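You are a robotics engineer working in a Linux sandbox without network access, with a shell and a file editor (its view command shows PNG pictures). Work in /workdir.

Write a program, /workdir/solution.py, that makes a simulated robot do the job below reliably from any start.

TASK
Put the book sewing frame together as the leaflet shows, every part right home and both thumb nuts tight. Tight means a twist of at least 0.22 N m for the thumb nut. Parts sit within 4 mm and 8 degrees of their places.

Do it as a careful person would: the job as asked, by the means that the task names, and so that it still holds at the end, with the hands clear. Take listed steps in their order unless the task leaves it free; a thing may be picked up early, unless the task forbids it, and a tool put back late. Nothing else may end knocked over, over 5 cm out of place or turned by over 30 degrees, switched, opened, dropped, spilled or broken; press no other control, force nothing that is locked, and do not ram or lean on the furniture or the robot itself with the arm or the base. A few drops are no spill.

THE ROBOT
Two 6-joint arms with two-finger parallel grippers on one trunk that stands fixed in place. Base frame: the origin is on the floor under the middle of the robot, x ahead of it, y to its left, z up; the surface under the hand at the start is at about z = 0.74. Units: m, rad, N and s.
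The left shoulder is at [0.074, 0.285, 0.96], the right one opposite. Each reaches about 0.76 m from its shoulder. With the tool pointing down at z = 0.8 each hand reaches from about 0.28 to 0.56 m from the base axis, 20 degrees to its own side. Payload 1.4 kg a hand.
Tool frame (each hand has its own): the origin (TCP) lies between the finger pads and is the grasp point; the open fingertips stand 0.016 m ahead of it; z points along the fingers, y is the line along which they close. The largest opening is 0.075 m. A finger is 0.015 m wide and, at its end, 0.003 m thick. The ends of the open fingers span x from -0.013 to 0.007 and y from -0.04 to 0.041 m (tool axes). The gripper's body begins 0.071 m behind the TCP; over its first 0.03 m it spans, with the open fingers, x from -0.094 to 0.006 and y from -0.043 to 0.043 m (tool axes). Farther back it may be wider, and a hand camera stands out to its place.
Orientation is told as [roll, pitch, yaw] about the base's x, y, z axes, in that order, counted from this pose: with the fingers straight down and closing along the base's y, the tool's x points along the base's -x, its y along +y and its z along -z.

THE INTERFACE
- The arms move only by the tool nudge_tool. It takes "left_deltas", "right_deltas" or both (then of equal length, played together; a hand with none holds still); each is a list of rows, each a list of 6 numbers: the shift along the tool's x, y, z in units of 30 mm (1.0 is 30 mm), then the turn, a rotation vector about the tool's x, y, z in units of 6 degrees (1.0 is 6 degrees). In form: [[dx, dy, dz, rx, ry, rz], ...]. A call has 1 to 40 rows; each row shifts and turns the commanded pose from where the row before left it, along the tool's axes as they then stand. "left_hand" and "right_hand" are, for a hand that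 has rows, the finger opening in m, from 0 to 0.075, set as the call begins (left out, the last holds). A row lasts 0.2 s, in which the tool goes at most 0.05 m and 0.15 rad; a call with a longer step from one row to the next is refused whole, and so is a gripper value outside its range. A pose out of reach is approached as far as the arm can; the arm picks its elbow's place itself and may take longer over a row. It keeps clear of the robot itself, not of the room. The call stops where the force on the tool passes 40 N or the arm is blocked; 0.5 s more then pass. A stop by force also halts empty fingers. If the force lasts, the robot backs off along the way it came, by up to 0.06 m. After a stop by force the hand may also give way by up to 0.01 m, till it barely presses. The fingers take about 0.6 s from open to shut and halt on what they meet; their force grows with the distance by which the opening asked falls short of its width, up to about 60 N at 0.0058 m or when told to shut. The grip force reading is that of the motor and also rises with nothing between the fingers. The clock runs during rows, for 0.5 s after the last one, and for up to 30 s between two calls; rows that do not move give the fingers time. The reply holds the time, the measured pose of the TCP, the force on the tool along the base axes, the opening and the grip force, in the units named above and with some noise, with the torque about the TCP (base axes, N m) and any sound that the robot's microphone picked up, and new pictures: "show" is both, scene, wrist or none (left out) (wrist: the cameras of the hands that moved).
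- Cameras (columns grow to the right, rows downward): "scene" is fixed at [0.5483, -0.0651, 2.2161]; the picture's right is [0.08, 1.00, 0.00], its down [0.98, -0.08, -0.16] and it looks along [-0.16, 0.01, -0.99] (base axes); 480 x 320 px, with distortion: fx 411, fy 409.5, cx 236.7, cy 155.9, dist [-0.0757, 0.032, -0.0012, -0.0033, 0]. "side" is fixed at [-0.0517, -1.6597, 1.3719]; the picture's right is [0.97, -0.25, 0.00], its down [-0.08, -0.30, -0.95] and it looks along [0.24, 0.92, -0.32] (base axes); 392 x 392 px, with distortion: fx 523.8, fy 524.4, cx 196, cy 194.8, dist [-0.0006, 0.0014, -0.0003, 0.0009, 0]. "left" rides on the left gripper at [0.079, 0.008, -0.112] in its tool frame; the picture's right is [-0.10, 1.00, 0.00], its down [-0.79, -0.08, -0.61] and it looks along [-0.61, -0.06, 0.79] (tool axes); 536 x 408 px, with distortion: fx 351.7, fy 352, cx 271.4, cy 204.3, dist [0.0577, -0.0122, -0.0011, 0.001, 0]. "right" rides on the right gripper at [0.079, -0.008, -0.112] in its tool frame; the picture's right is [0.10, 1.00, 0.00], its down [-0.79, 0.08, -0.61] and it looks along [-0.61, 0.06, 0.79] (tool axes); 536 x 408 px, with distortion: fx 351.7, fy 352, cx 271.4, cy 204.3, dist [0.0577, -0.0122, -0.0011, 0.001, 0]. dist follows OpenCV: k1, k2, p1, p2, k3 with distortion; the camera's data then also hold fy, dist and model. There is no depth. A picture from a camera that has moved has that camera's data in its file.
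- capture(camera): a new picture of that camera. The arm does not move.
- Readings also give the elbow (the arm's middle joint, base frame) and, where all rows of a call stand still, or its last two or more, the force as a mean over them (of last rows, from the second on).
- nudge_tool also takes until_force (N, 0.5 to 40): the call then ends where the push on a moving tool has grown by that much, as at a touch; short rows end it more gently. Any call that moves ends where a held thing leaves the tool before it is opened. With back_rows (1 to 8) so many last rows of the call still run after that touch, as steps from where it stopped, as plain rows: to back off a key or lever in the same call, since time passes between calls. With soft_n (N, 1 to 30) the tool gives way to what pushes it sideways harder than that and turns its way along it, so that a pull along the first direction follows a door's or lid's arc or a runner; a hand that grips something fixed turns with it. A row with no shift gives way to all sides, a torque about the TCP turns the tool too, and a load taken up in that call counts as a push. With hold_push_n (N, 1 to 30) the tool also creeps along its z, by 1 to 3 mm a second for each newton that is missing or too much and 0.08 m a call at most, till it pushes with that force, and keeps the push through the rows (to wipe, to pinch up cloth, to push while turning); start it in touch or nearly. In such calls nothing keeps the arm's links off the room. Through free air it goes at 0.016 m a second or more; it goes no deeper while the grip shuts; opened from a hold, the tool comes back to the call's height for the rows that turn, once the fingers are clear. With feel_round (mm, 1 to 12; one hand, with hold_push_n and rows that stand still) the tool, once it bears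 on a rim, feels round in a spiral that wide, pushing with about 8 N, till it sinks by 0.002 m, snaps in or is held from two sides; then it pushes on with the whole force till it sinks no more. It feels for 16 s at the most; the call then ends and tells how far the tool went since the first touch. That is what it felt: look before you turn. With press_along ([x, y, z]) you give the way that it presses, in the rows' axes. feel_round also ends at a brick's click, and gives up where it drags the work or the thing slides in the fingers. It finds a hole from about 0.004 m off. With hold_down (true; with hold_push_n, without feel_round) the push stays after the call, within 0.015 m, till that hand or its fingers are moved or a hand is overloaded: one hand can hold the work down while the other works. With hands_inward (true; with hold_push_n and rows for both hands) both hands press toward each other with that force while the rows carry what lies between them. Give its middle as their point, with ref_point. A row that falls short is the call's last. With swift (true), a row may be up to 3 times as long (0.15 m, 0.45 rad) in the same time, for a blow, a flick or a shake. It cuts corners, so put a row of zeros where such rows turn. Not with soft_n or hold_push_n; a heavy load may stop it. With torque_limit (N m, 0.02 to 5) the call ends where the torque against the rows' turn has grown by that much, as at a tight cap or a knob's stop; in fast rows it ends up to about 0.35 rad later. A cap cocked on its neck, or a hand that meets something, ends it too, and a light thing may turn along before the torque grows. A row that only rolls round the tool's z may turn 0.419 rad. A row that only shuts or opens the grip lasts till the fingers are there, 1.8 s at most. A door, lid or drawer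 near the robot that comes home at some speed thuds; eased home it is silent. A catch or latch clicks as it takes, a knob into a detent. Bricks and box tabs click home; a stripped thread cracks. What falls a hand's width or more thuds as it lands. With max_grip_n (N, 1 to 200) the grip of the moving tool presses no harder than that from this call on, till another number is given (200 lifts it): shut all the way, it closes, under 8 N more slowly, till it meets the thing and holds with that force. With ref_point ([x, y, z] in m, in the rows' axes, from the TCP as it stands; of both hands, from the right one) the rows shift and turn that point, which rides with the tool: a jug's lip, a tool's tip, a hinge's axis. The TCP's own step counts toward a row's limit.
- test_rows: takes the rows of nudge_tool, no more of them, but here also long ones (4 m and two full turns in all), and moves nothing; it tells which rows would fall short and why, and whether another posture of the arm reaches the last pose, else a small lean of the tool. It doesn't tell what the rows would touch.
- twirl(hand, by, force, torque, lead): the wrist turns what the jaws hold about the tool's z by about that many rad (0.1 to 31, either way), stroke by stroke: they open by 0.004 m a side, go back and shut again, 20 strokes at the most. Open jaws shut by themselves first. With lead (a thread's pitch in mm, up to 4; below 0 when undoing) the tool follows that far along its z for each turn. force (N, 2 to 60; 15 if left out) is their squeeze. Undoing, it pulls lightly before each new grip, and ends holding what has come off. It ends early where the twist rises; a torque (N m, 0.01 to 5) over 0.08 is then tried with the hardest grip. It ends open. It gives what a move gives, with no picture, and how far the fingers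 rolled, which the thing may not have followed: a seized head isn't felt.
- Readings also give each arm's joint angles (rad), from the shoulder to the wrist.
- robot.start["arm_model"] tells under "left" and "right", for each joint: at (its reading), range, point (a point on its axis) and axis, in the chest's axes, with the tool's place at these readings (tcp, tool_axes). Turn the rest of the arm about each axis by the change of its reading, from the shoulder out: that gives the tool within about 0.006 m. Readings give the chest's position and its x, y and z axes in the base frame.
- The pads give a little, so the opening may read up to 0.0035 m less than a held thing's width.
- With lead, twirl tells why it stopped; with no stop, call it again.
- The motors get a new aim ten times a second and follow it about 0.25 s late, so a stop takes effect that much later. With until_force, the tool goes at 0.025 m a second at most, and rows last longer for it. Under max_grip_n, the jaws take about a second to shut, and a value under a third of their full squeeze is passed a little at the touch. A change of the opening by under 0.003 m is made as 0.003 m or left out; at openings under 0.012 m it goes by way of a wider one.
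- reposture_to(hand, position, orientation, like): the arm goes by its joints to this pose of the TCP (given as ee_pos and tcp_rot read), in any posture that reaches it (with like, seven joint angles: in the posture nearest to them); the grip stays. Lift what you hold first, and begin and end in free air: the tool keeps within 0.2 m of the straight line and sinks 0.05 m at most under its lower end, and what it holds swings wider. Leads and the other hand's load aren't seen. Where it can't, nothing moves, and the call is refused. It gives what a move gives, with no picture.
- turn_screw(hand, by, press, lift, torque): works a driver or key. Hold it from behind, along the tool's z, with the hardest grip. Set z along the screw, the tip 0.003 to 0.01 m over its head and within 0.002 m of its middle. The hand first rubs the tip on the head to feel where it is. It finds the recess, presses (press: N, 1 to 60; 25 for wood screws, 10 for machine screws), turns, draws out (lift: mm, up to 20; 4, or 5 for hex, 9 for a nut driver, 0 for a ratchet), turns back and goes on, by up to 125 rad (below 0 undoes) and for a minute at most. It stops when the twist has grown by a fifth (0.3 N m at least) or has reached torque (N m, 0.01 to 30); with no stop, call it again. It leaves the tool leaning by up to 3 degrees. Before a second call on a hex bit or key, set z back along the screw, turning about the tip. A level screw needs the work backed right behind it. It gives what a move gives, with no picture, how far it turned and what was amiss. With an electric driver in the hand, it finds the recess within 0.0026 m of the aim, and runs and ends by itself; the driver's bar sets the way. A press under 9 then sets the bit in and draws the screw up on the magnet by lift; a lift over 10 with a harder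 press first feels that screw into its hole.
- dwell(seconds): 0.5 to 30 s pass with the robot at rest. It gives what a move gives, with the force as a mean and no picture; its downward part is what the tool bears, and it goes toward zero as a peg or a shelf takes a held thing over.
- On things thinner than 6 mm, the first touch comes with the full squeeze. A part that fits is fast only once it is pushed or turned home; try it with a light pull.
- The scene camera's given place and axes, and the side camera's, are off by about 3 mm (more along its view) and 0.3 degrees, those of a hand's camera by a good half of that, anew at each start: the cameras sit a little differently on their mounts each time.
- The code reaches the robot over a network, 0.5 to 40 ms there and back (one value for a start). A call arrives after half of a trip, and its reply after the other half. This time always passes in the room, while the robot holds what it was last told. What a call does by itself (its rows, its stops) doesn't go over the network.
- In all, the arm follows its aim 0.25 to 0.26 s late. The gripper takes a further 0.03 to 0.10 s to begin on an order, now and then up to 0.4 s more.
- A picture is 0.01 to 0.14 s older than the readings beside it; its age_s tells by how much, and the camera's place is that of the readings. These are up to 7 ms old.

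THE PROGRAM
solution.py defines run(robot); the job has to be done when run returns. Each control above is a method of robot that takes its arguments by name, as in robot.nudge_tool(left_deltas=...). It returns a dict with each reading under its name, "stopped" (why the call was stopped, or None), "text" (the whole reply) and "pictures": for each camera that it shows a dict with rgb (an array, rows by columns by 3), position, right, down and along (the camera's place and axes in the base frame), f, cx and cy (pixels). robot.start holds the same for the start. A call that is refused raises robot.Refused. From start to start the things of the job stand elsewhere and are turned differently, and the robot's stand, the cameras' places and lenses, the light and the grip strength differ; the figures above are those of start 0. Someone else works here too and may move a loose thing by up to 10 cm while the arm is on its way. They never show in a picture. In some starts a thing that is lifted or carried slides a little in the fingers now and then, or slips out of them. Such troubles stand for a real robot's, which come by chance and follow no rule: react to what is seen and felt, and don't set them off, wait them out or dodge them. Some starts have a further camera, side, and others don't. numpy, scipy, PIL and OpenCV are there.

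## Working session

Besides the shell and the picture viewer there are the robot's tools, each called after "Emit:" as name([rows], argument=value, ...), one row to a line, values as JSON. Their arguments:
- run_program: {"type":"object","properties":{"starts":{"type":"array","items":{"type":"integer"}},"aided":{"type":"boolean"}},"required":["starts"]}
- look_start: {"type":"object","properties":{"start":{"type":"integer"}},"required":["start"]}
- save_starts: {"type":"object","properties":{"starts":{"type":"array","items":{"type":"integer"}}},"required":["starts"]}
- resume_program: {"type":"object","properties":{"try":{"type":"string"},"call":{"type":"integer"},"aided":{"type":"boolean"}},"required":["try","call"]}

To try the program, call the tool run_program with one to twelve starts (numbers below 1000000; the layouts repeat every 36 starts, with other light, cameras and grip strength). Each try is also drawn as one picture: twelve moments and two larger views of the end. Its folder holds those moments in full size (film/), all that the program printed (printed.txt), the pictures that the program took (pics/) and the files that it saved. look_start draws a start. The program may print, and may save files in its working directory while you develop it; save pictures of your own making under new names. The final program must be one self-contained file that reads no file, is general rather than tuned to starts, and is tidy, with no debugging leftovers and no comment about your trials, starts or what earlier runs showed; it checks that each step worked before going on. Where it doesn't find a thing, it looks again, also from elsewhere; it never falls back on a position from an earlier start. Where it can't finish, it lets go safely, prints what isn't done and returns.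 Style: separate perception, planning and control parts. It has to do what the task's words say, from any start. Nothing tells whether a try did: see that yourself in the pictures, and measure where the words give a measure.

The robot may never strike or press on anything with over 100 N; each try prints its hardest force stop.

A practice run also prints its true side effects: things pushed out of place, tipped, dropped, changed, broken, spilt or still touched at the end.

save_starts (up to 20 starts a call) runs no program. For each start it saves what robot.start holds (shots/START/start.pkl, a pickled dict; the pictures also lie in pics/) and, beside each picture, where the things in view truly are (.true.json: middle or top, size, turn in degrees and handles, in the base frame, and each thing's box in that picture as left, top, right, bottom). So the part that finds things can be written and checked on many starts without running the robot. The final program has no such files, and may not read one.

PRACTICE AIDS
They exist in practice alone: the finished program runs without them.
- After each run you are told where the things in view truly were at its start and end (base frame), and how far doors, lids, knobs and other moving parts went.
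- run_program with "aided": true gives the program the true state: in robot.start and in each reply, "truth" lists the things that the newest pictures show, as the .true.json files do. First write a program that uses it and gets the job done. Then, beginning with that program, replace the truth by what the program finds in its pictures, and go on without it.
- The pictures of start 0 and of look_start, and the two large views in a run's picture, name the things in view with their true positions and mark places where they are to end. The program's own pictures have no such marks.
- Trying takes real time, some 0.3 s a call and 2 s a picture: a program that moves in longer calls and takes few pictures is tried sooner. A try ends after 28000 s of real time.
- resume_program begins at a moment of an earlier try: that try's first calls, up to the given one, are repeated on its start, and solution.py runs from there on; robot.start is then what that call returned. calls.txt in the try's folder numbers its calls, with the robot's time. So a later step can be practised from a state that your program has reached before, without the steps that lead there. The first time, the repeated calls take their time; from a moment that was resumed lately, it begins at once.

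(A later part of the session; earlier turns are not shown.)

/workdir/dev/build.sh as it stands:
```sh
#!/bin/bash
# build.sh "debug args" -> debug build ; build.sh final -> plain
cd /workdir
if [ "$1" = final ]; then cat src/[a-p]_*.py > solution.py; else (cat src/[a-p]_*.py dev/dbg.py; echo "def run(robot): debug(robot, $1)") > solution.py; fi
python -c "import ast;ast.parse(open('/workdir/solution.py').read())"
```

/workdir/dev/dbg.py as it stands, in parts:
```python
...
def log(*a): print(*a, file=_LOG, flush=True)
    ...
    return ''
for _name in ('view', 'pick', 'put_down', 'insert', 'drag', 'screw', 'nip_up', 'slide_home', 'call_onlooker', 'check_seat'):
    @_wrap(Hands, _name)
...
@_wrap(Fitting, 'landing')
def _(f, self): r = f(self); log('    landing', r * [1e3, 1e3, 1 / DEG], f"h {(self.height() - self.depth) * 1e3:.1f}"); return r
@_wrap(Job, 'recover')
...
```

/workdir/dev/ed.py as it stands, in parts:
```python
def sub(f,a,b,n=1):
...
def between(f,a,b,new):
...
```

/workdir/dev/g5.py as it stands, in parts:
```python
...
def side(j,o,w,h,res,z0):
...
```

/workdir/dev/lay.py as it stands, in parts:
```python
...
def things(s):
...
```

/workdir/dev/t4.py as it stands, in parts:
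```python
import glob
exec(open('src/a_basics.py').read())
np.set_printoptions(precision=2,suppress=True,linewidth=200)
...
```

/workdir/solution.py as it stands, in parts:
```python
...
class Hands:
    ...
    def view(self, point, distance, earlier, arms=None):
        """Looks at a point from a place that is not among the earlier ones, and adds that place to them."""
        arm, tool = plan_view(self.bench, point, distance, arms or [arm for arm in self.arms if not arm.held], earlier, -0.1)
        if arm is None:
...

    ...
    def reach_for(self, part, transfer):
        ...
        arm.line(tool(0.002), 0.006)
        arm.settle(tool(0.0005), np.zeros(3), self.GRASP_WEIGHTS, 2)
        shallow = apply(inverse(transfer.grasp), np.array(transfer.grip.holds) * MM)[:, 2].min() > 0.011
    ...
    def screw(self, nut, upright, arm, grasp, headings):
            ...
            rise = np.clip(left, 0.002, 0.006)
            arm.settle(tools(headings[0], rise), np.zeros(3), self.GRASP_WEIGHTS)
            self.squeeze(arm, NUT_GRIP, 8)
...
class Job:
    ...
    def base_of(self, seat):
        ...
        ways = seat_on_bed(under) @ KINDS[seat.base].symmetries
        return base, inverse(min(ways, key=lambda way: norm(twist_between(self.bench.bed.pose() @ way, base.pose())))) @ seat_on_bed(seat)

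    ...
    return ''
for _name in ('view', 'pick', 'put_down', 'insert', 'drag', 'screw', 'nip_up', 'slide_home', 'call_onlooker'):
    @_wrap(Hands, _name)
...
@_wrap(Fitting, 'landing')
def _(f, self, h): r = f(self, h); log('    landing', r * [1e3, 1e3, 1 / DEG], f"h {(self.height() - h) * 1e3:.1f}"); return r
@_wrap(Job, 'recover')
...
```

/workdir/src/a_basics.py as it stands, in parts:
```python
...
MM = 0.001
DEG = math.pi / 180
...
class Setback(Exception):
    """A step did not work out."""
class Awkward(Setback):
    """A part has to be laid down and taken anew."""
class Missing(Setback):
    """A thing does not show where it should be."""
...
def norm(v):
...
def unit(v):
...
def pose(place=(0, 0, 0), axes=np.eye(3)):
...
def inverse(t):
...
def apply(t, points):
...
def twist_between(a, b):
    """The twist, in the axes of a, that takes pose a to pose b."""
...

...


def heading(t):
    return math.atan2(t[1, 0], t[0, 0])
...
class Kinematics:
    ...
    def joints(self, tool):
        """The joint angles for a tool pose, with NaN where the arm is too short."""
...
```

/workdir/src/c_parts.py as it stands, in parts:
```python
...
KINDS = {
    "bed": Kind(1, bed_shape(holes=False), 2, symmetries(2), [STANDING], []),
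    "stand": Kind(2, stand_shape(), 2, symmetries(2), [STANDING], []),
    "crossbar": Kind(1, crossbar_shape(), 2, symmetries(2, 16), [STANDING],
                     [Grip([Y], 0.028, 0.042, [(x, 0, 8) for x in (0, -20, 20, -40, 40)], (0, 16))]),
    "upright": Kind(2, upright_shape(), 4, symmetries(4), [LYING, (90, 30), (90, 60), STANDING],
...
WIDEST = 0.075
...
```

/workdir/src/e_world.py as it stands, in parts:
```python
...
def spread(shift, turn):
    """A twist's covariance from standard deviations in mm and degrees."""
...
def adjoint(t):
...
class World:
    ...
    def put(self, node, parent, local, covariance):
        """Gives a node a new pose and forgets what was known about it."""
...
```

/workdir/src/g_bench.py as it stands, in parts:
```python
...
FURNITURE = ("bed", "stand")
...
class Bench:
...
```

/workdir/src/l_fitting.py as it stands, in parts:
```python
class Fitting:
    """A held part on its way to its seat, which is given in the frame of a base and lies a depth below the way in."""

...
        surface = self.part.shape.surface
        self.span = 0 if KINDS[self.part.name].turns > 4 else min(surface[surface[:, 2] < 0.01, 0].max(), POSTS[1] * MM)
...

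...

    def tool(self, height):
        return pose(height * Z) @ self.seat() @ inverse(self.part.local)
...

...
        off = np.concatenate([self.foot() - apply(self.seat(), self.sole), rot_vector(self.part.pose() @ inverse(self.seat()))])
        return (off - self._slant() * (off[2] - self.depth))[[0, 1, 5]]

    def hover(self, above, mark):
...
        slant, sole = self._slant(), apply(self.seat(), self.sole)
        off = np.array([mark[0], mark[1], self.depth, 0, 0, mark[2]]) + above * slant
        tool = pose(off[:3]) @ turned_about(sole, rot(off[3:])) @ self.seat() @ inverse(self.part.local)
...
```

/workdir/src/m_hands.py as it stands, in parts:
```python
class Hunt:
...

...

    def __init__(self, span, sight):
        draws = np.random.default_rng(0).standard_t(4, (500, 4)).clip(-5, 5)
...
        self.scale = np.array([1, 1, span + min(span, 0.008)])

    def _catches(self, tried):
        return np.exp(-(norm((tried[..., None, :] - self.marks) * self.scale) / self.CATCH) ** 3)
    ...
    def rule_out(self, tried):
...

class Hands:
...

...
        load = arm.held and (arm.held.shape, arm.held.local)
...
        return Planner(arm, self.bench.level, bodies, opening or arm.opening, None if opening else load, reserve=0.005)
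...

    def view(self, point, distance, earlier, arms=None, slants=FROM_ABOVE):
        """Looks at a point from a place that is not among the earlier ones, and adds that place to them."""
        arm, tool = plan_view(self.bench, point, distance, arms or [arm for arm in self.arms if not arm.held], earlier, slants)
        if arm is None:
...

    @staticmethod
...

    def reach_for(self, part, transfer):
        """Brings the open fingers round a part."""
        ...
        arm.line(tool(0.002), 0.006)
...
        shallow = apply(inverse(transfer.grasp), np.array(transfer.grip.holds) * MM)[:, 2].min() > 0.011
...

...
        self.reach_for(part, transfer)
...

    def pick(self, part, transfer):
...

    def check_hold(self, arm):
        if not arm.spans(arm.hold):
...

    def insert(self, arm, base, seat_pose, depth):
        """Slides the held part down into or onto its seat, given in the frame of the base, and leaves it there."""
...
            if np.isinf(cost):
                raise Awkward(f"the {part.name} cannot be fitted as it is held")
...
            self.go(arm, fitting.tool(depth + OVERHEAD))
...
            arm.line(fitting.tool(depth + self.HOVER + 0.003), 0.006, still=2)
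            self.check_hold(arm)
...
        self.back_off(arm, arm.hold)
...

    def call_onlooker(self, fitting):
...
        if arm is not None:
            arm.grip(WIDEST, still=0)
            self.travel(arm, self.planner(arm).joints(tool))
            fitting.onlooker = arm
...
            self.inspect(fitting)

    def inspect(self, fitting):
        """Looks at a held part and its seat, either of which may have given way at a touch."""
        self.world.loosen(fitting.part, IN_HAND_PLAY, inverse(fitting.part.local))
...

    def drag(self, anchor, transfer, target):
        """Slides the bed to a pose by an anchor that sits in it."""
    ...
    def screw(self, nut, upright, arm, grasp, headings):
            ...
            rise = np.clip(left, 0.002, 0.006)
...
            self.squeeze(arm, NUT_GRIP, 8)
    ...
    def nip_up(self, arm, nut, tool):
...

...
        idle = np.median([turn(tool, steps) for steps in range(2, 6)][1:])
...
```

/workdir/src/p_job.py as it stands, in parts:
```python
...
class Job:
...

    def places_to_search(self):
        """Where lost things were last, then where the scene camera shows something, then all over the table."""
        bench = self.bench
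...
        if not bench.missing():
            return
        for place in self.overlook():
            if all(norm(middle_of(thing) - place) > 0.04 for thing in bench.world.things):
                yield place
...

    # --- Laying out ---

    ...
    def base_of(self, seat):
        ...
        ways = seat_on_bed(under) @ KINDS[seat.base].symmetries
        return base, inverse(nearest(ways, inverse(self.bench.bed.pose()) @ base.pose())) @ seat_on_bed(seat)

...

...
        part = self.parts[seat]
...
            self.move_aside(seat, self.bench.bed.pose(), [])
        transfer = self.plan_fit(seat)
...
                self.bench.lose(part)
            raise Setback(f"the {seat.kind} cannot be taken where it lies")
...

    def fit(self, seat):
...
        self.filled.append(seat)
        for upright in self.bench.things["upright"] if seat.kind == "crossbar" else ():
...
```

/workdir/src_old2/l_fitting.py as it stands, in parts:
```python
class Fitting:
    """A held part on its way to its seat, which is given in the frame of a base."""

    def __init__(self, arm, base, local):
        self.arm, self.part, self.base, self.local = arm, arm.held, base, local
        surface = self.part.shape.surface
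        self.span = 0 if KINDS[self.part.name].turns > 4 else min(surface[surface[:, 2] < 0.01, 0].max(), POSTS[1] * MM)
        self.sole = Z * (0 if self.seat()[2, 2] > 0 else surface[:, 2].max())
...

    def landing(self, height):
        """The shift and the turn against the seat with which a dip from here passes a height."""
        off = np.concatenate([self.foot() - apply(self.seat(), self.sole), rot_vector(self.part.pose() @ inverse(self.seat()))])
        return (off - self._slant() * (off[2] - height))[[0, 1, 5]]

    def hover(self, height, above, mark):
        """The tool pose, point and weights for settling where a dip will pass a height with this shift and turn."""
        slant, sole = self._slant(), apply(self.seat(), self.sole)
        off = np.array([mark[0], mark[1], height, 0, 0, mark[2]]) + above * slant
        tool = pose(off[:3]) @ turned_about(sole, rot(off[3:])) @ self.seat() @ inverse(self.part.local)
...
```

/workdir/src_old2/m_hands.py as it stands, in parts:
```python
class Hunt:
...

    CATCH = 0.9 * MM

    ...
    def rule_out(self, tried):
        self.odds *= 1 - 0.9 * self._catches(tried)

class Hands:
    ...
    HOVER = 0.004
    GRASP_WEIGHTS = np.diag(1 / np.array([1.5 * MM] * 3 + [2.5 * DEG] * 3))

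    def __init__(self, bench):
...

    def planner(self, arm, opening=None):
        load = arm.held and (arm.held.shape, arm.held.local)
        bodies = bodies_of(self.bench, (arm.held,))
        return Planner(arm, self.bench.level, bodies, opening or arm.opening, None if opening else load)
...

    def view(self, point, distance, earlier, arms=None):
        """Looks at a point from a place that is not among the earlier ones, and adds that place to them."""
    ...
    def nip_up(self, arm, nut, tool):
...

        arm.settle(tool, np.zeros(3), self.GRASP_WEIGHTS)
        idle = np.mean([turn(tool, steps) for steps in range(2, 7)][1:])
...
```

```bash
cd /workdir && PYTHONPATH=dev python - <<'E'
from ed import *
f='src/l_fitting.py'
sub(f,'''its seat, which is given in the frame of a base."""

    def __init__(self, arm, base, local):
        self.arm, self.part, self.base, self.local = arm, arm.held, base, local
        self.onlooker = None
''','''its seat, which is given in the frame of a base and lies a depth below the way in."""

    def __init__(self, arm, base, local, depth):
        self.arm, self.part, self.base, self.local, self.depth = arm, arm.held, base, local, depth
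        self.onlooker, self.viewpoints = None, []
''')
sub(f,'''    def tool(self, height):''','''    def well_in(self):
        beside = norm((self.foot() - apply(self.seat(), self.sole))[:2])
        return beside < 0.006 and self.height() < max(self.depth / 2, self.depth - 0.006)

    def tool(self, height):''')
sub(f,'''    def landing(self, height):
        """The shift and the turn against the seat with which a dip from here passes a height."""''','''    def landing(self):
        """The shift and the turn against the seat with which a dip from here comes to the way in."""''')
sub(f,'(off[2] - height)','(off[2] - self.depth)')
sub(f,'''hover(self, height, above, mark):
        """The tool pose, point and weights for settling where a dip will pass a height with this shift and turn."""''','''hover(self, above, mark):
        """The tool pose, point and weights for settling where a dip will land with this shift and turn."""''')
sub(f,'mark[1], height, 0','mark[1], self.depth, 0')
f='src/m_hands.py'
between(f,'    CATCH = 0.9','    def _catches','''    CATCH = 0.8 * MM

    def __init__(self, span, sight):
        draws = np.random.default_rng(0).standard_t(4, (500, 4)).clip(-5, 5)
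        shifts, turns = draws[:, :2] * 0.55 * MM + draws[:, 2:3] * sight[:2], draws[:, 3] * (0.004 + 0.25 * MM / max(span, 0.007))
        self.marks, self.odds = np.column_stack([shifts, turns]), np.ones(len(draws))
        self.scale = np.array([1, 1, span + min(span, 0.008)])

''')
sub(f,'self.odds *= 1 - 0.9 * self._catches(tried)','self.odds = self.odds ** 0.9 * (1 - 0.85 * self._catches(tried))')
sub(f,'''    GRASP_WEIGHTS = np.diag(1 / np.array([1.5 * MM] * 3 + [2.5 * DEG] * 3))
''','')
sub(f,'earlier, arms=None):','earlier, arms=None, slants=FROM_ABOVE):')
sub(f,'earlier, -0.1)','earlier, slants)')
sub(f,'''    def reach_for(self''','''    @staticmethod
    def centre(arm, tool, between=1.5 * MM):
        """Settles a hand at a pose, within a tolerance along the line between its fingers."""
        tolerance = np.array([1.5 * MM, between, 1.5 * MM] + [2.5 * DEG] * 3)
        arm.settle(tool, np.zeros(3), adjoint(pose(axes=tool[:3, :3].T)) / tolerance[:, None])

    def reach_for(self''')
sub(f,'arm.settle(tool(0.0005), np.zeros(3), self.GRASP_WEIGHTS, 2)','self.centre(arm, tool(0.0005), 0.7 * MM)')
sub(f,'arm.settle(tools(headings[0], rise), np.zeros(3), self.GRASP_WEIGHTS)','self.centre(arm, tools(headings[0], rise))')
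sub(f,'arm.settle(tool, np.zeros(3), self.GRASP_WEIGHTS)','self.centre(arm, tool)')
between(f,'    def pick(self','    def check_hold','''    def grasp(self, part, transfer):
        self.reach_for(part, transfer)
        self.squeeze(transfer.arm, transfer.grip)
        self.bench.take_up(part, transfer.arm, transfer.grip)

    def pick(self, part, transfer):
        self.grasp(part, transfer)
        transfer.arm.line(pose(LIFT * Z) @ transfer.arm.tool(), 0.006, still=2, learn=False)
        self.check_hold(transfer.arm)

''')
between(f,'    def insert(self','    def drag(self','''    def insert(self, arm, base, seat_pose, depth):
        """Slides the held part down into or onto its seat, given in the frame of the base, and leaves it there."""
        part, ways = arm.held, seat_pose @ KINDS[arm.held.name].symmetries
        fitting = Fitting(arm, base, nearest(ways, inverse(base.pose()) @ part.pose()), depth)
        if not fitting.well_in():
            planner = self.planner(arm, arm.hold.opening, alone=True)
            cost, _, goal = plan_placing(planner, inverse(part.local)[None], np.zeros(1), base.pose() @ ways, depth)
            if np.isinf(cost):
                raise Awkward(f"the {part.name} cannot be fitted as it is held")
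            fitting = Fitting(arm, base, inverse(base.pose()) @ goal, depth)
            self.go(arm, fitting.tool(depth + OVERHEAD))
            if self.check_hold(arm).get(self.bench.bed) is False:
                raise Missing(self.bench.bed)
            arm.line(fitting.tool(depth + self.HOVER + 0.003), 0.006, still=2)
            self.check_hold(arm)
            self.find_way_in(fitting)
        self.slide_home(fitting)
        left = max(fitting.height(), 0) / 2
        placed = inverse(base.pose()) @ pose(left * Z) @ fitting.seat()
        self.world.put(part, base, placed, SEATED_PLAY[part.name] + spread((0, 0, left / MM), 0))
        self.back_off(arm, arm.hold)
        self.check_seat(fitting)

    def call_onlooker(self, fitting):
        """Brings the other hand's camera to a new place from which it sees the held part and its way in."""
        part, others = fitting.part, [arm for arm in self.arms if arm is not fitting.arm]
        slants = FROM_THE_SIDE if part.name in ("collar", "crossbar", "nut") else ASLANT
        arm, tool = plan_view(self.bench, fitting.foot() + 0.015 * Z, 0.19 + 0.45 * part.shape.radius, others,
                              fitting.viewpoints, slants, PAST_THE_FINGERS)
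        if arm is not None:
            arm.grip(WIDEST, still=0)
            self.travel(arm, self.planner(arm).joints(tool))
            fitting.onlooker = arm
            fitting.viewpoints.append(self.bench.eyes.cameras[arm.side].pose()[:3, 3])
            self.world.loosen(part, spread((1, 0, 1), 0), inverse(part.local))
            self.world.loosen(part, spread(0, (0, 0, 4 * (len(fitting.arm.hold.lines) > 1))))
            self.inspect(fitting)

    def inspect(self, fitting):
        """Looks at a held part and its seat, either of which may have given way at a touch."""
        self.world.loosen(fitting.part, IN_HAND_PLAY, inverse(fitting.part.local))
        self.world.loosen(fitting.part, spread(0, (0, 0, 0.7 * (len(fitting.arm.hold.lines) > 1))))
        self.bench.sway((fitting.base, fitting.base.parent or fitting.base), 0.2)
        if fitting.onlooker:
            self.bench.look(fitting.onlooker)
        self.check_hold(fitting.arm)

    def find_way_in(self, fitting):
        """Hunts for the way in: first alone, if the hand's own camera sees enough, and then with the other looking on."""
        for dips in (2, 7, 7)[fitting.part.name in ("upright", "hanger"):]:
            if dips > 2:
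                self.call_onlooker(fitting)
            sight = unit(fitting.foot() - self.bench.eyes.cameras[fitting.arm.side].pose()[:3, 3])
            hunt = Hunt(fitting.span, sight * (0.3 if fitting.onlooker else 0.9) * MM)
            if any(self.try_way_in(fitting, hunt) for _ in range(dips)):
                return
        fitting.arm.line(fitting.tool(fitting.depth + OVERHEAD))
        raise Awkward(f"the {fitting.part.name} does not go in")

    def try_way_in(self, fitting, hunt):
        """Lines the part up just above its way in and dips it. Tells whether it went in rather than onto the rim."""
        arm, depth, mark = fitting.arm, fitting.depth, hunt.best()
        for _ in range(6):
            if arm.settle(*fitting.hover(self.HOVER, mark), tries=1):
                break
        tried = fitting.landing()
        arm.dip(fitting.foot(), fitting.height() - depth + 0.007)
        if fitting.height() < depth - 0.003:
            self.inspect(fitting)
            if fitting.height() < depth - 0.0025:
                return True
        hunt.rule_out(tried)
        arm.dip(fitting.foot(), min(fitting.height() - depth, 0) - self.HOVER - 0.002)
        self.inspect(fitting)
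        return False

    def slide_home(self, fitting):
        """Lowers a part that has entered as far as the fingers have room, and presses it there."""
        arm, part = fitting.arm, fitting.part
        planner, heights = self.planner(arm, arm.hold.opening), np.arange(9) * MM
        gaps_left = planner.clearance(np.nan_to_num(arm.linkage.joints(np.array([fitting.tool(h) for h in heights]))))
        end = heights[np.argmax(gaps_left >= min(0.001, gaps_left.max()))]
        self.world.loosen(part, spread((0.5, 0.5, 0), 0))
        self.world.constrain(part, fitting.base, np.eye(6)[:2], twist_between(part.pose(), fitting.seat())[:2], 0.6 * MM)
        push = 0
        while push <= 12:
            before = fitting.height()
            step = max(end, before - 0.016)
            push = max(push, 2 * (step == 0))
            arm.line(fitting.tool(step), 0.005, learn=False, extra=arm.offset_for(fitting.foot(), -push * Z))
            if fitting.height() < end + 0.002:
                self.inspect(fitting)
                if fitting.height() < end + 0.002:
                    return
            push += 3 if fitting.height() > before - 0.002 else 0.1
        if not fitting.well_in():
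            arm.line(fitting.tool(fitting.depth + OVERHEAD), learn=False)
            raise Setback(f"the {part.name} sticks on its way in")

    def check_seat(self, fitting):
        """Makes sure that a part is right home: from where the hand has let it go or, if need be, from the side."""
        part, base, earlier, sightings = fitting.part, fitting.base, [], []
        for doubt in (2, 4, 6):
            self.world.loosen(part, spread((0, 0, doubt), 0))
            distance = 0.2 + 0.5 * part.shape.radius
            seen = self.view(middle_of(part), distance, earlier, slants=ASLANT) if sightings else self.bench.look(fitting.arm)
            sightings.append(seen.get(part))
            if seen.get(part) and fitting.height() + self.world.doubt(part, base)[2, 2] ** 0.5 < 0.0032:
                break
        else:
            if False in sightings[1:] and True not in sightings:
                raise Missing(part)
            if True in sightings and fitting.height() > 0.003:
                raise Setback(f"the {part.name} is not right home")
        self.world.constrain(part, base, np.eye(6)[2], twist_between(part.local, fitting.local)[2], 0.1 * MM)

''')
sub(f,'''    def planner(self, arm, opening=None):
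        load = arm.held and (arm.held.shape, arm.held.local)
        bodies = bodies_of(self.bench, (arm.held,)) + other_arm_bodies(self.bench, arm)''','''    def planner(self, arm, opening=None, alone=False):
        load = arm.held and (arm.held.shape, arm.held.local)
        bodies = bodies_of(self.bench, (arm.held,)) + ([] if alone else other_arm_bodies(self.bench, arm))''')
sub('src/a_basics.py','''def heading(t):''','''def nearest(poses, t):
    return min(poses, key=lambda option: norm(twist_between(option, t)))


def heading(t):''')
f='src/p_job.py'
sub(f,'inverse(min(ways, key=lambda way: norm(twist_between(self.bench.bed.pose() @ way, base.pose()))))','inverse(nearest(ways, inverse(self.bench.bed.pose()) @ base.pose()))')
between(f,'    def fit(self','        self.filled.append','''    def take(self, seat, base):
        """Gets a seat's part into a hand: lifted from where it lies, or grasped where it has stuck in its seat."""
        part = self.parts[seat]
        if part.parent is not base and self.plan_fit(seat).cost > EASY_TRANSFER[seat.kind] + 1:
            self.move_aside(seat, self.bench.bed.pose(), [])
        transfer = self.plan_fit(seat)
        if transfer.arm is None:
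            if part.parent is None:
                self.bench.lose(part)
            raise Setback(f"the {seat.kind} cannot be taken where it lies")
        (self.hands.grasp if part.parent is base else self.hands.pick)(part, transfer)
        return transfer.arm

    def fit(self, seat):
        part, (base, seat_pose) = self.parts[seat], self.base_of(seat)
        arm = next((arm for arm in self.hands.arms if arm.held is part), None) or self.take(seat, base)
        self.hands.insert(arm, base, seat_pose, seat.depth * MM)
''')
between(f,'    def places_to_search','    # --- Laying out','''    def places_to_search(self):
        """Where lost things were last, then where the scene camera shows something, then all over the table."""
        bench = self.bench
        last = [middle_of(thing) for thing in itertools.chain(*bench.things.values())
                if not bench.knows(thing) and thing.local[2, 3] > 0 and thing.name not in FURNITURE]
        yield from last * 2
        if not bench.missing():
            return
        for place in self.overlook():
            if all(norm(middle_of(thing) - place) > 0.04 for thing in bench.world.things):
                yield place
        grid = np.array([(x, y, bench.level) for y in (0.1, 0.3, 0.52, -0.1, -0.3, -0.52) for x in (0.3, 0.47, 0.64)])
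        grid[:, :2] += self.chance.uniform(-0.035, 0.035, (len(grid), 2))
        yield from sorted(grid, key=lambda place: min((norm(place - other) for other in last), default=0))

''')
sub('dev/dbg.py',"def _(f, self, h): r = f(self, h); log('    landing', r * [1e3, 1e3, 1 / DEG], f\"h {(self.height() - h) * 1e3:.1f}\"); return r","def _(f, self): r = f(self); log('    landing', r * [1e3, 1e3, 1 / DEG], f\"h {(self.height() - self.depth) * 1e3:.1f}\"); return r")
sub('dev/dbg.py',"'call_onlooker'):","'call_onlooker', 'check_seat'):")
E
cat dev/mall.sh; ls dev
```

```text
#!/bin/bash
cd /workdir; L=${@:-$(seq 0 35)}
echo $L | tr ' ' '\n' | OMP_NUM_THREADS=1 xargs -P2 -n1 timeout 200 python dev/mock.py > /tmp/m.txt 2>&1; sort -n /tmp/m.txt > /tmp/ms.txt
build.sh
c1.pkl
c1.py
c2.py
c3.pkl
c3.py
c4.py
c5.py
c6.py
c7.py
crop.py
dbg.py
e1.py
e10r.py
e11r.py
e12r.py
e13r.py
e14r.py
e15.py
e2.py
e3.py
e4.py
e5.py
e6.py
e7.py
e7r.py
e8r.py
e9r.py
ed.py
g1.py
g2.pkl
g2.py
g3.py
g4.py
g5.py
l.sh
land.py
lay.py
lib0.py
mall.sh
mock.py
mont.py
p6.py
rp.py
s.sh
t1.py
t10.py
t11.py
t12.py
t13.py
t14.py
t15.py
t16.py
t17.py
t18.py
t2.py
t3.py
t4.py
t5.py
t6.py
t7.py
t8.py
t9.py
tr.py
vis0.py
```

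```bash
cd /workdir && dev/build.sh "tries=4, stop=4" && python -m pyflakes solution.py 2>&1 | head -5; (nice dev/mall.sh > /dev/null 2>&1 &)
```

```text
python3.13: No module named pyflakes
```

Emit:
run_program(starts=[4], aided=true)

```text
start 4: the program ran to its end; ended at 466 s after 241 calls; force stops 0; side effects: none; picture: runs/032_start4/film.png
truly, at the start (base frame, m): frame bed middle [0.544, 0.016, 0.753], turned -89.0 degrees; tape anchor middle [0.402, 0.312, 0.773], turned -79.0 degrees; tape hanger middle [0.66, 0.405, 0.747], turned 83.0 degrees; tape anchor middle [0.413, 0.253, 0.773], turned -79.0 degrees; tape hanger middle [0.566, 0.418, 0.747], turned -139.0 degrees; tape anchor middle [0.507, -0.271, 0.773], turned -102.0 degrees; tape hanger middle [0.314, -0.209, 0.747], turned -112.0 degrees; tape anchor middle [0.52, -0.212, 0.773], turned -102.0 degrees; tape hanger middle [0.408, -0.263, 0.747], turned 158.0 degrees; upright middle [0.464, 0.387, 0.84], turned -79.0 degrees; height collar middle [0.392, 0.373, 0.778], turned -79.0 degrees; upright middle [0.567, -0.347, 0.84], turned -102.0 degrees; height collar middle [0.495, -0.332, 0.778], turned -102.0 degrees; crossbar middle [0.36, -0.006, 0.748], turned 66.0 degrees; thumb nut middle [0.306, 0.307, 0.749], turned -103.0 degrees; thumb nut middle [0.412, -0.361, 0.749], turned 44.0 degrees
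truly, at the end (base frame, m): frame bed middle [0.544, 0.016, 0.753], turned -89.0 degrees; tape anchor middle [0.402, 0.312, 0.773], turned -79.0 degrees; tape hanger middle [0.376, 0.469, 0.747], turned -49.0 degrees; tape anchor middle [0.503, 0.043, 0.771], turned -89.0 degrees; tape hanger middle [0.566, 0.418, 0.747], turned -139.0 degrees; tape anchor middle [0.507, -0.271, 0.773], turned -102.0 degrees; tape hanger middle [0.322, -0.207, 0.747], turned -21.0 degrees; tape anchor middle [0.52, -0.212, 0.773], turned -102.0 degrees; tape hanger middle [0.408, -0.263, 0.747], turned 158.0 degrees; upright middle [0.464, 0.387, 0.84], turned -79.0 degrees; height collar middle [0.392, 0.373, 0.778], turned -79.0 degrees; upright middle [0.567, -0.347, 0.84], turned -102.0 degrees; height collar middle [0.495, -0.332, 0.778], turned -102.0 degrees; crossbar middle [0.411, -0.443, 0.748], turned -52.0 degrees; thumb nut middle [0.306, 0.307, 0.749], turned -103.0 degrees; thumb nut middle [0.412, -0.361, 0.749], turned 44.0 degrees
```

```bash
cd /workdir; grep -E "^=|!!|> (pick|put|ins|check|slide)|miss|overlook" runs/032_start4/log.txt | cut -c1-140; grep -c "> view" runs/032_start4/log.txt; grep -E "hanger|nut|crossbar" runs/032_start4/log.txt | awk '/= step 2/{exit} {print}' | sed 's/ \+/ /g; s/\[[^]]*\] \[[^]]*\] //' | head -60 | cut -c1-90
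```

```text
= step 1 survey c0 t0 real 0
  overlook [(31, 31), (42, -36), (66, 41), (53, 79), (63, 79)]
  !! SETBACK c3 p3 the bed or a stand is not to be seen ['survey']
  overlook [(31, 30), (42, -37), (62, -43), (66, 40), (88, 79), (63, 79)]
  !! SETBACK c76 p27 a hanger cannot be found ['recover', 'find_missing']
  overlook [(100, -6), (79, 28), (78, 18), (88, 16)]
  overlook [(77, 6)]
= step 2 lay_out c148 t318 real 211
= step 2 move_aside nut@132 c148 t318 real 214
= step 2 move_aside hanger@81 c148 t318 real 214
= step 2 move_aside hanger@27 c148 t318 real 215
  > pick c148 p51 hanger[ 315 -210  747] right w0.02 cost 2.0 endtilt 0.04
  > put_down c159 p54 right [ 335 -182  742]
= step 2 move_aside nut@-132 c168 t348 real 236
= step 2 move_aside hanger@-27 c168 t348 real 236
  > pick c168 p56 hanger[661 406 747] left w0.02 cost 2.7 endtilt 0.83
  > put_down c184 p59 left [368 435 742]
  !! 185 nudge_tool ['heard: thud', 'stopped in row 32 (left hand): the held thing left the tool; the commanded pose is now the measured one
  !! SETBACK c185 p59 the left arm stopped: stopped in row 32 (left hand): the held thing left the tool; the commanded pose is now the measu
= step 2 move_aside hanger@-81 c193 t395 real 266
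= step 2 move_aside crossbar@0 c193 t395 real 266
  > pick c193 p60 crossbar[361  -6 748] right w0.028 cost 1.2 endtilt 0.24
  > put_down c205 p63 right [ 414 -445  740]
= step 3 fit anchor@-27 c214 t432 real 295
  > pick c214 p65 anchor[413 252 773] left w0.028 cost 0.3 endtilt 0.58
  > insert c226 p68 left bed[545  16 753] [-27 -40  14]
  > slide_home c235 p71
  > check_seat c240 p72
= STOP
= end c241 t466 real 325 cpu 50
49
 p3s crossbar True 0.87/273 err [5.9 4. 0. ] tilt 0/0 yaw 67/66.0
 p5l nut True 0.89>0.89/78 err [ 1.8 -1.3 0. ] tilt 0/0 yaw -13/-103.0
 p6r nut True 0.89>0.97/78 err [ 1.4 -0.1 0. ] tilt 0/0 yaw -1/44.0
 p8l hanger True 0.90>0.92/128 err [0.7 3.1 1.3] tilt 82/79 yaw 82/83.0
 p8l hanger True 0.92>0.93/101 err [ 1. 1.6 -0. ] tilt 79/79 yaw -138/-139.0
 p10l crossbar True 1.00/165 err [ 2.4 -0.9 0. ] tilt 0/0 yaw 67/66.0
 p11l crossbar True 0.97/136 err [ 1.3 -0.9 0. ] tilt 0/0 yaw 66/66.0
 p13l crossbar True 0.98/15 err [ 1.3 -1.3 0. ] tilt 0/0 yaw 66/66.0
 p13l nut True 0.85/78 err [ 0.6 -1.3 0. ] tilt 0/0 yaw -13/-103.0
 p13l hanger False 0.24>0.56/99 
 p14l crossbar True 0.84/18 err [ 1.5 -1.3 0. ] tilt 0/0 yaw 66/66.0
 p14l hanger True 1.00/19 err [ 2. 0.2 -0.4] tilt 81/79 yaw 82/83.0
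 p14l hanger True 0.90/52 err [ 0.9 -0.6 -0.1] tilt 79/79 yaw -139/-139.0
 p14l nut True 0.89/78 err [ 0.3 -1.2 0. ] tilt 0/0 yaw -13/-103.0
 p14l hanger False 0.23>0.30/124 
 p15l hanger True 0.74>0.74/118 err [1.6 0.2 0. ] tilt 81/79 yaw 83/83.0
 p16l nut True 0.98/78 err [ 0.8 -1.2 0. ] tilt 0/0 yaw -13/-103.0
 p17l hanger True 0.91/121 err [1.6 0.1 0.2] tilt 81/79 yaw 83/83.0
 p17l hanger True 0.68>0.79/105 err [ 1.5 -0.7 -0. ] tilt 79/79 yaw -139/-139.0
 p18l hanger True 0.95/39 err [ 1.3 -0.7 -0. ] tilt 79/79 yaw -139/-139.0
 p19r crossbar True 0.85/187 err [ 1.6 -0.6 0. ] tilt 0/0 yaw 66/66.0
 p20r crossbar True 0.96/138 err [ 1.6 -0.7 0. ] tilt 0/0 yaw 66/66.0
 p20r hanger True 0.80>0.81/126 err [ 1.5 -1.5 -0.1] tilt 79/79 yaw -112/-112.0
 p22r crossbar True 0.64>0.64/48 err [ 0.9 -0.4 0. ] tilt 0/0 yaw 66/66.0
 p22r hanger True 0.77/125 err [ 1.2 -1. -0.1] tilt 79/79 yaw -112/-112.0
 p22r nut True 0.98/78 err [ 2. -0.8 0. ] tilt 0/0 yaw -1/44.0
 p23r nut True 0.94/78 err [ 2. -1.2 0. ] tilt 0/0 yaw -1/44.0
 p25r nut True 0.94/65 err [ 1.9 -1.4 0. ] tilt 0/0 yaw -2/44.0
 !! SETBACK c76 p27 a hanger cannot be found ['recover', 'find_missing']
 p30l hanger True 0.80/43 err [ 1.4 -0. -0. ] tilt 81/79 yaw 83/83.0
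 p31l crossbar True 0.99/146 err [ 0.5 -0.8 0. ] tilt 0/0 yaw 66/66.0
 p31l nut True 0.88/78 err [-0.1 -0.8 0. ] tilt 0/0 yaw -13/-103.0
 p32l crossbar True 0.99/137 err [ 0.5 -0.8 0. ] tilt 0/0 yaw 66/66.0
 p34l crossbar True 0.98/127 err [ 0.7 -0.8 0. ] tilt 0/0 yaw 66/66.0
 p34l nut True 0.85/78 err [ 0.3 -0.8 0. ] tilt 0/0 yaw -13/-103.0
 p35l crossbar True 0.98/39 err [ 0.7 -0.7 0. ] tilt 0/0 yaw 66/66.0
 p35l hanger True 0.93/105 err [1.2 0.4 0.1] tilt 81/79 yaw 83/83.0
 p35l hanger True 0.55>0.55/61 err [ 0.9 -0.4 -0.1] tilt 79/79 yaw -139/-139.0
 p35l nut True 0.79/78 err [ 0.3 -0.7 0. ] tilt 0/0 yaw -13/-103.0
 p38l crossbar True 1.00/57 err [ 0.7 -0.8 0. ] tilt 0/0 yaw 66/66.0
 p38l hanger True 0.73>0.72/127 err [0.9 0.4 0.2] tilt 81/79 yaw 83/83.0
 p38l hanger True 0.78/77 err [ 0.8 -0.4 -0.1] tilt 79/79 yaw -139/-139.0
 p39l hanger True 0.66>0.69/127 err [1.1 0.3 0. ] tilt 81/79 yaw 83/83.0
 p39l hanger True 0.75/85 err [ 0.8 -0.4 -0.1] tilt 79/79 yaw -139/-139.0
 p40r crossbar True 0.99/111 err [ 0.7 -0.8 0. ] tilt 0/0 yaw 66/66.0
 p40r hanger True 0.90/102 err [ 1. -1.5 -0.1] tilt 79/79 yaw -112/-112.0
 p41r crossbar True 1.00/135 err [ 0.7 -0.8 0. ] tilt 0/0 yaw 66/66.0
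 p43r crossbar True 0.83/36 err [ 0.6 -0.7 0. ] tilt 0/0 yaw 66/66.0
 p43r hanger True 0.75/125 err [ 1. -1.4 -0.1] tilt 79/79 yaw -112/-112.0
 p43r nut True 0.96/78 err [ 1.8 -1.3 0. ] tilt 0/0 yaw -1/44.0
 p44r crossbar True 0.97/27 err [ 0.5 -0.7 0. ] tilt 0/0 yaw 66/66.0
 p44r hanger True 0.68>0.68/127 err [ 0.9 -1.3 -0.1] tilt 79/79 yaw -112/-112.0
 p44r nut True 0.81/66 err [ 1.8 -1.3 0. ] tilt 0/0 yaw -1/44.0
 p44r hanger True 0.82>0.92/105 err [ 0.9 -1.5 -0.1] tilt 79/80 yaw 157/158.0
 p46l crossbar True 1.00/94 err [ 0.6 -0.7 0. ] tilt 0/0 yaw 66/66.0
 p47l crossbar True 0.63>0.64/52 err [ 0.5 -0.7 0. ] tilt 0/0 yaw 66/66.0
 p48l hanger True 0.69>0.79/117 err [ 0.7 -0.3 -0.1] tilt 79/79 yaw -139/-139.0
 p48l nut True 0.91/62 err [ 0.1 -0.7 0. ] tilt 0/0 yaw -13/-103.0
 p49r crossbar True 0.93/99 err [ 0.6 -0.6 0. ] tilt 0/0 yaw 66/66.0
```

```bash
cd /workdir && dev/build.sh "tries=5"
```

```text
(no output)
```

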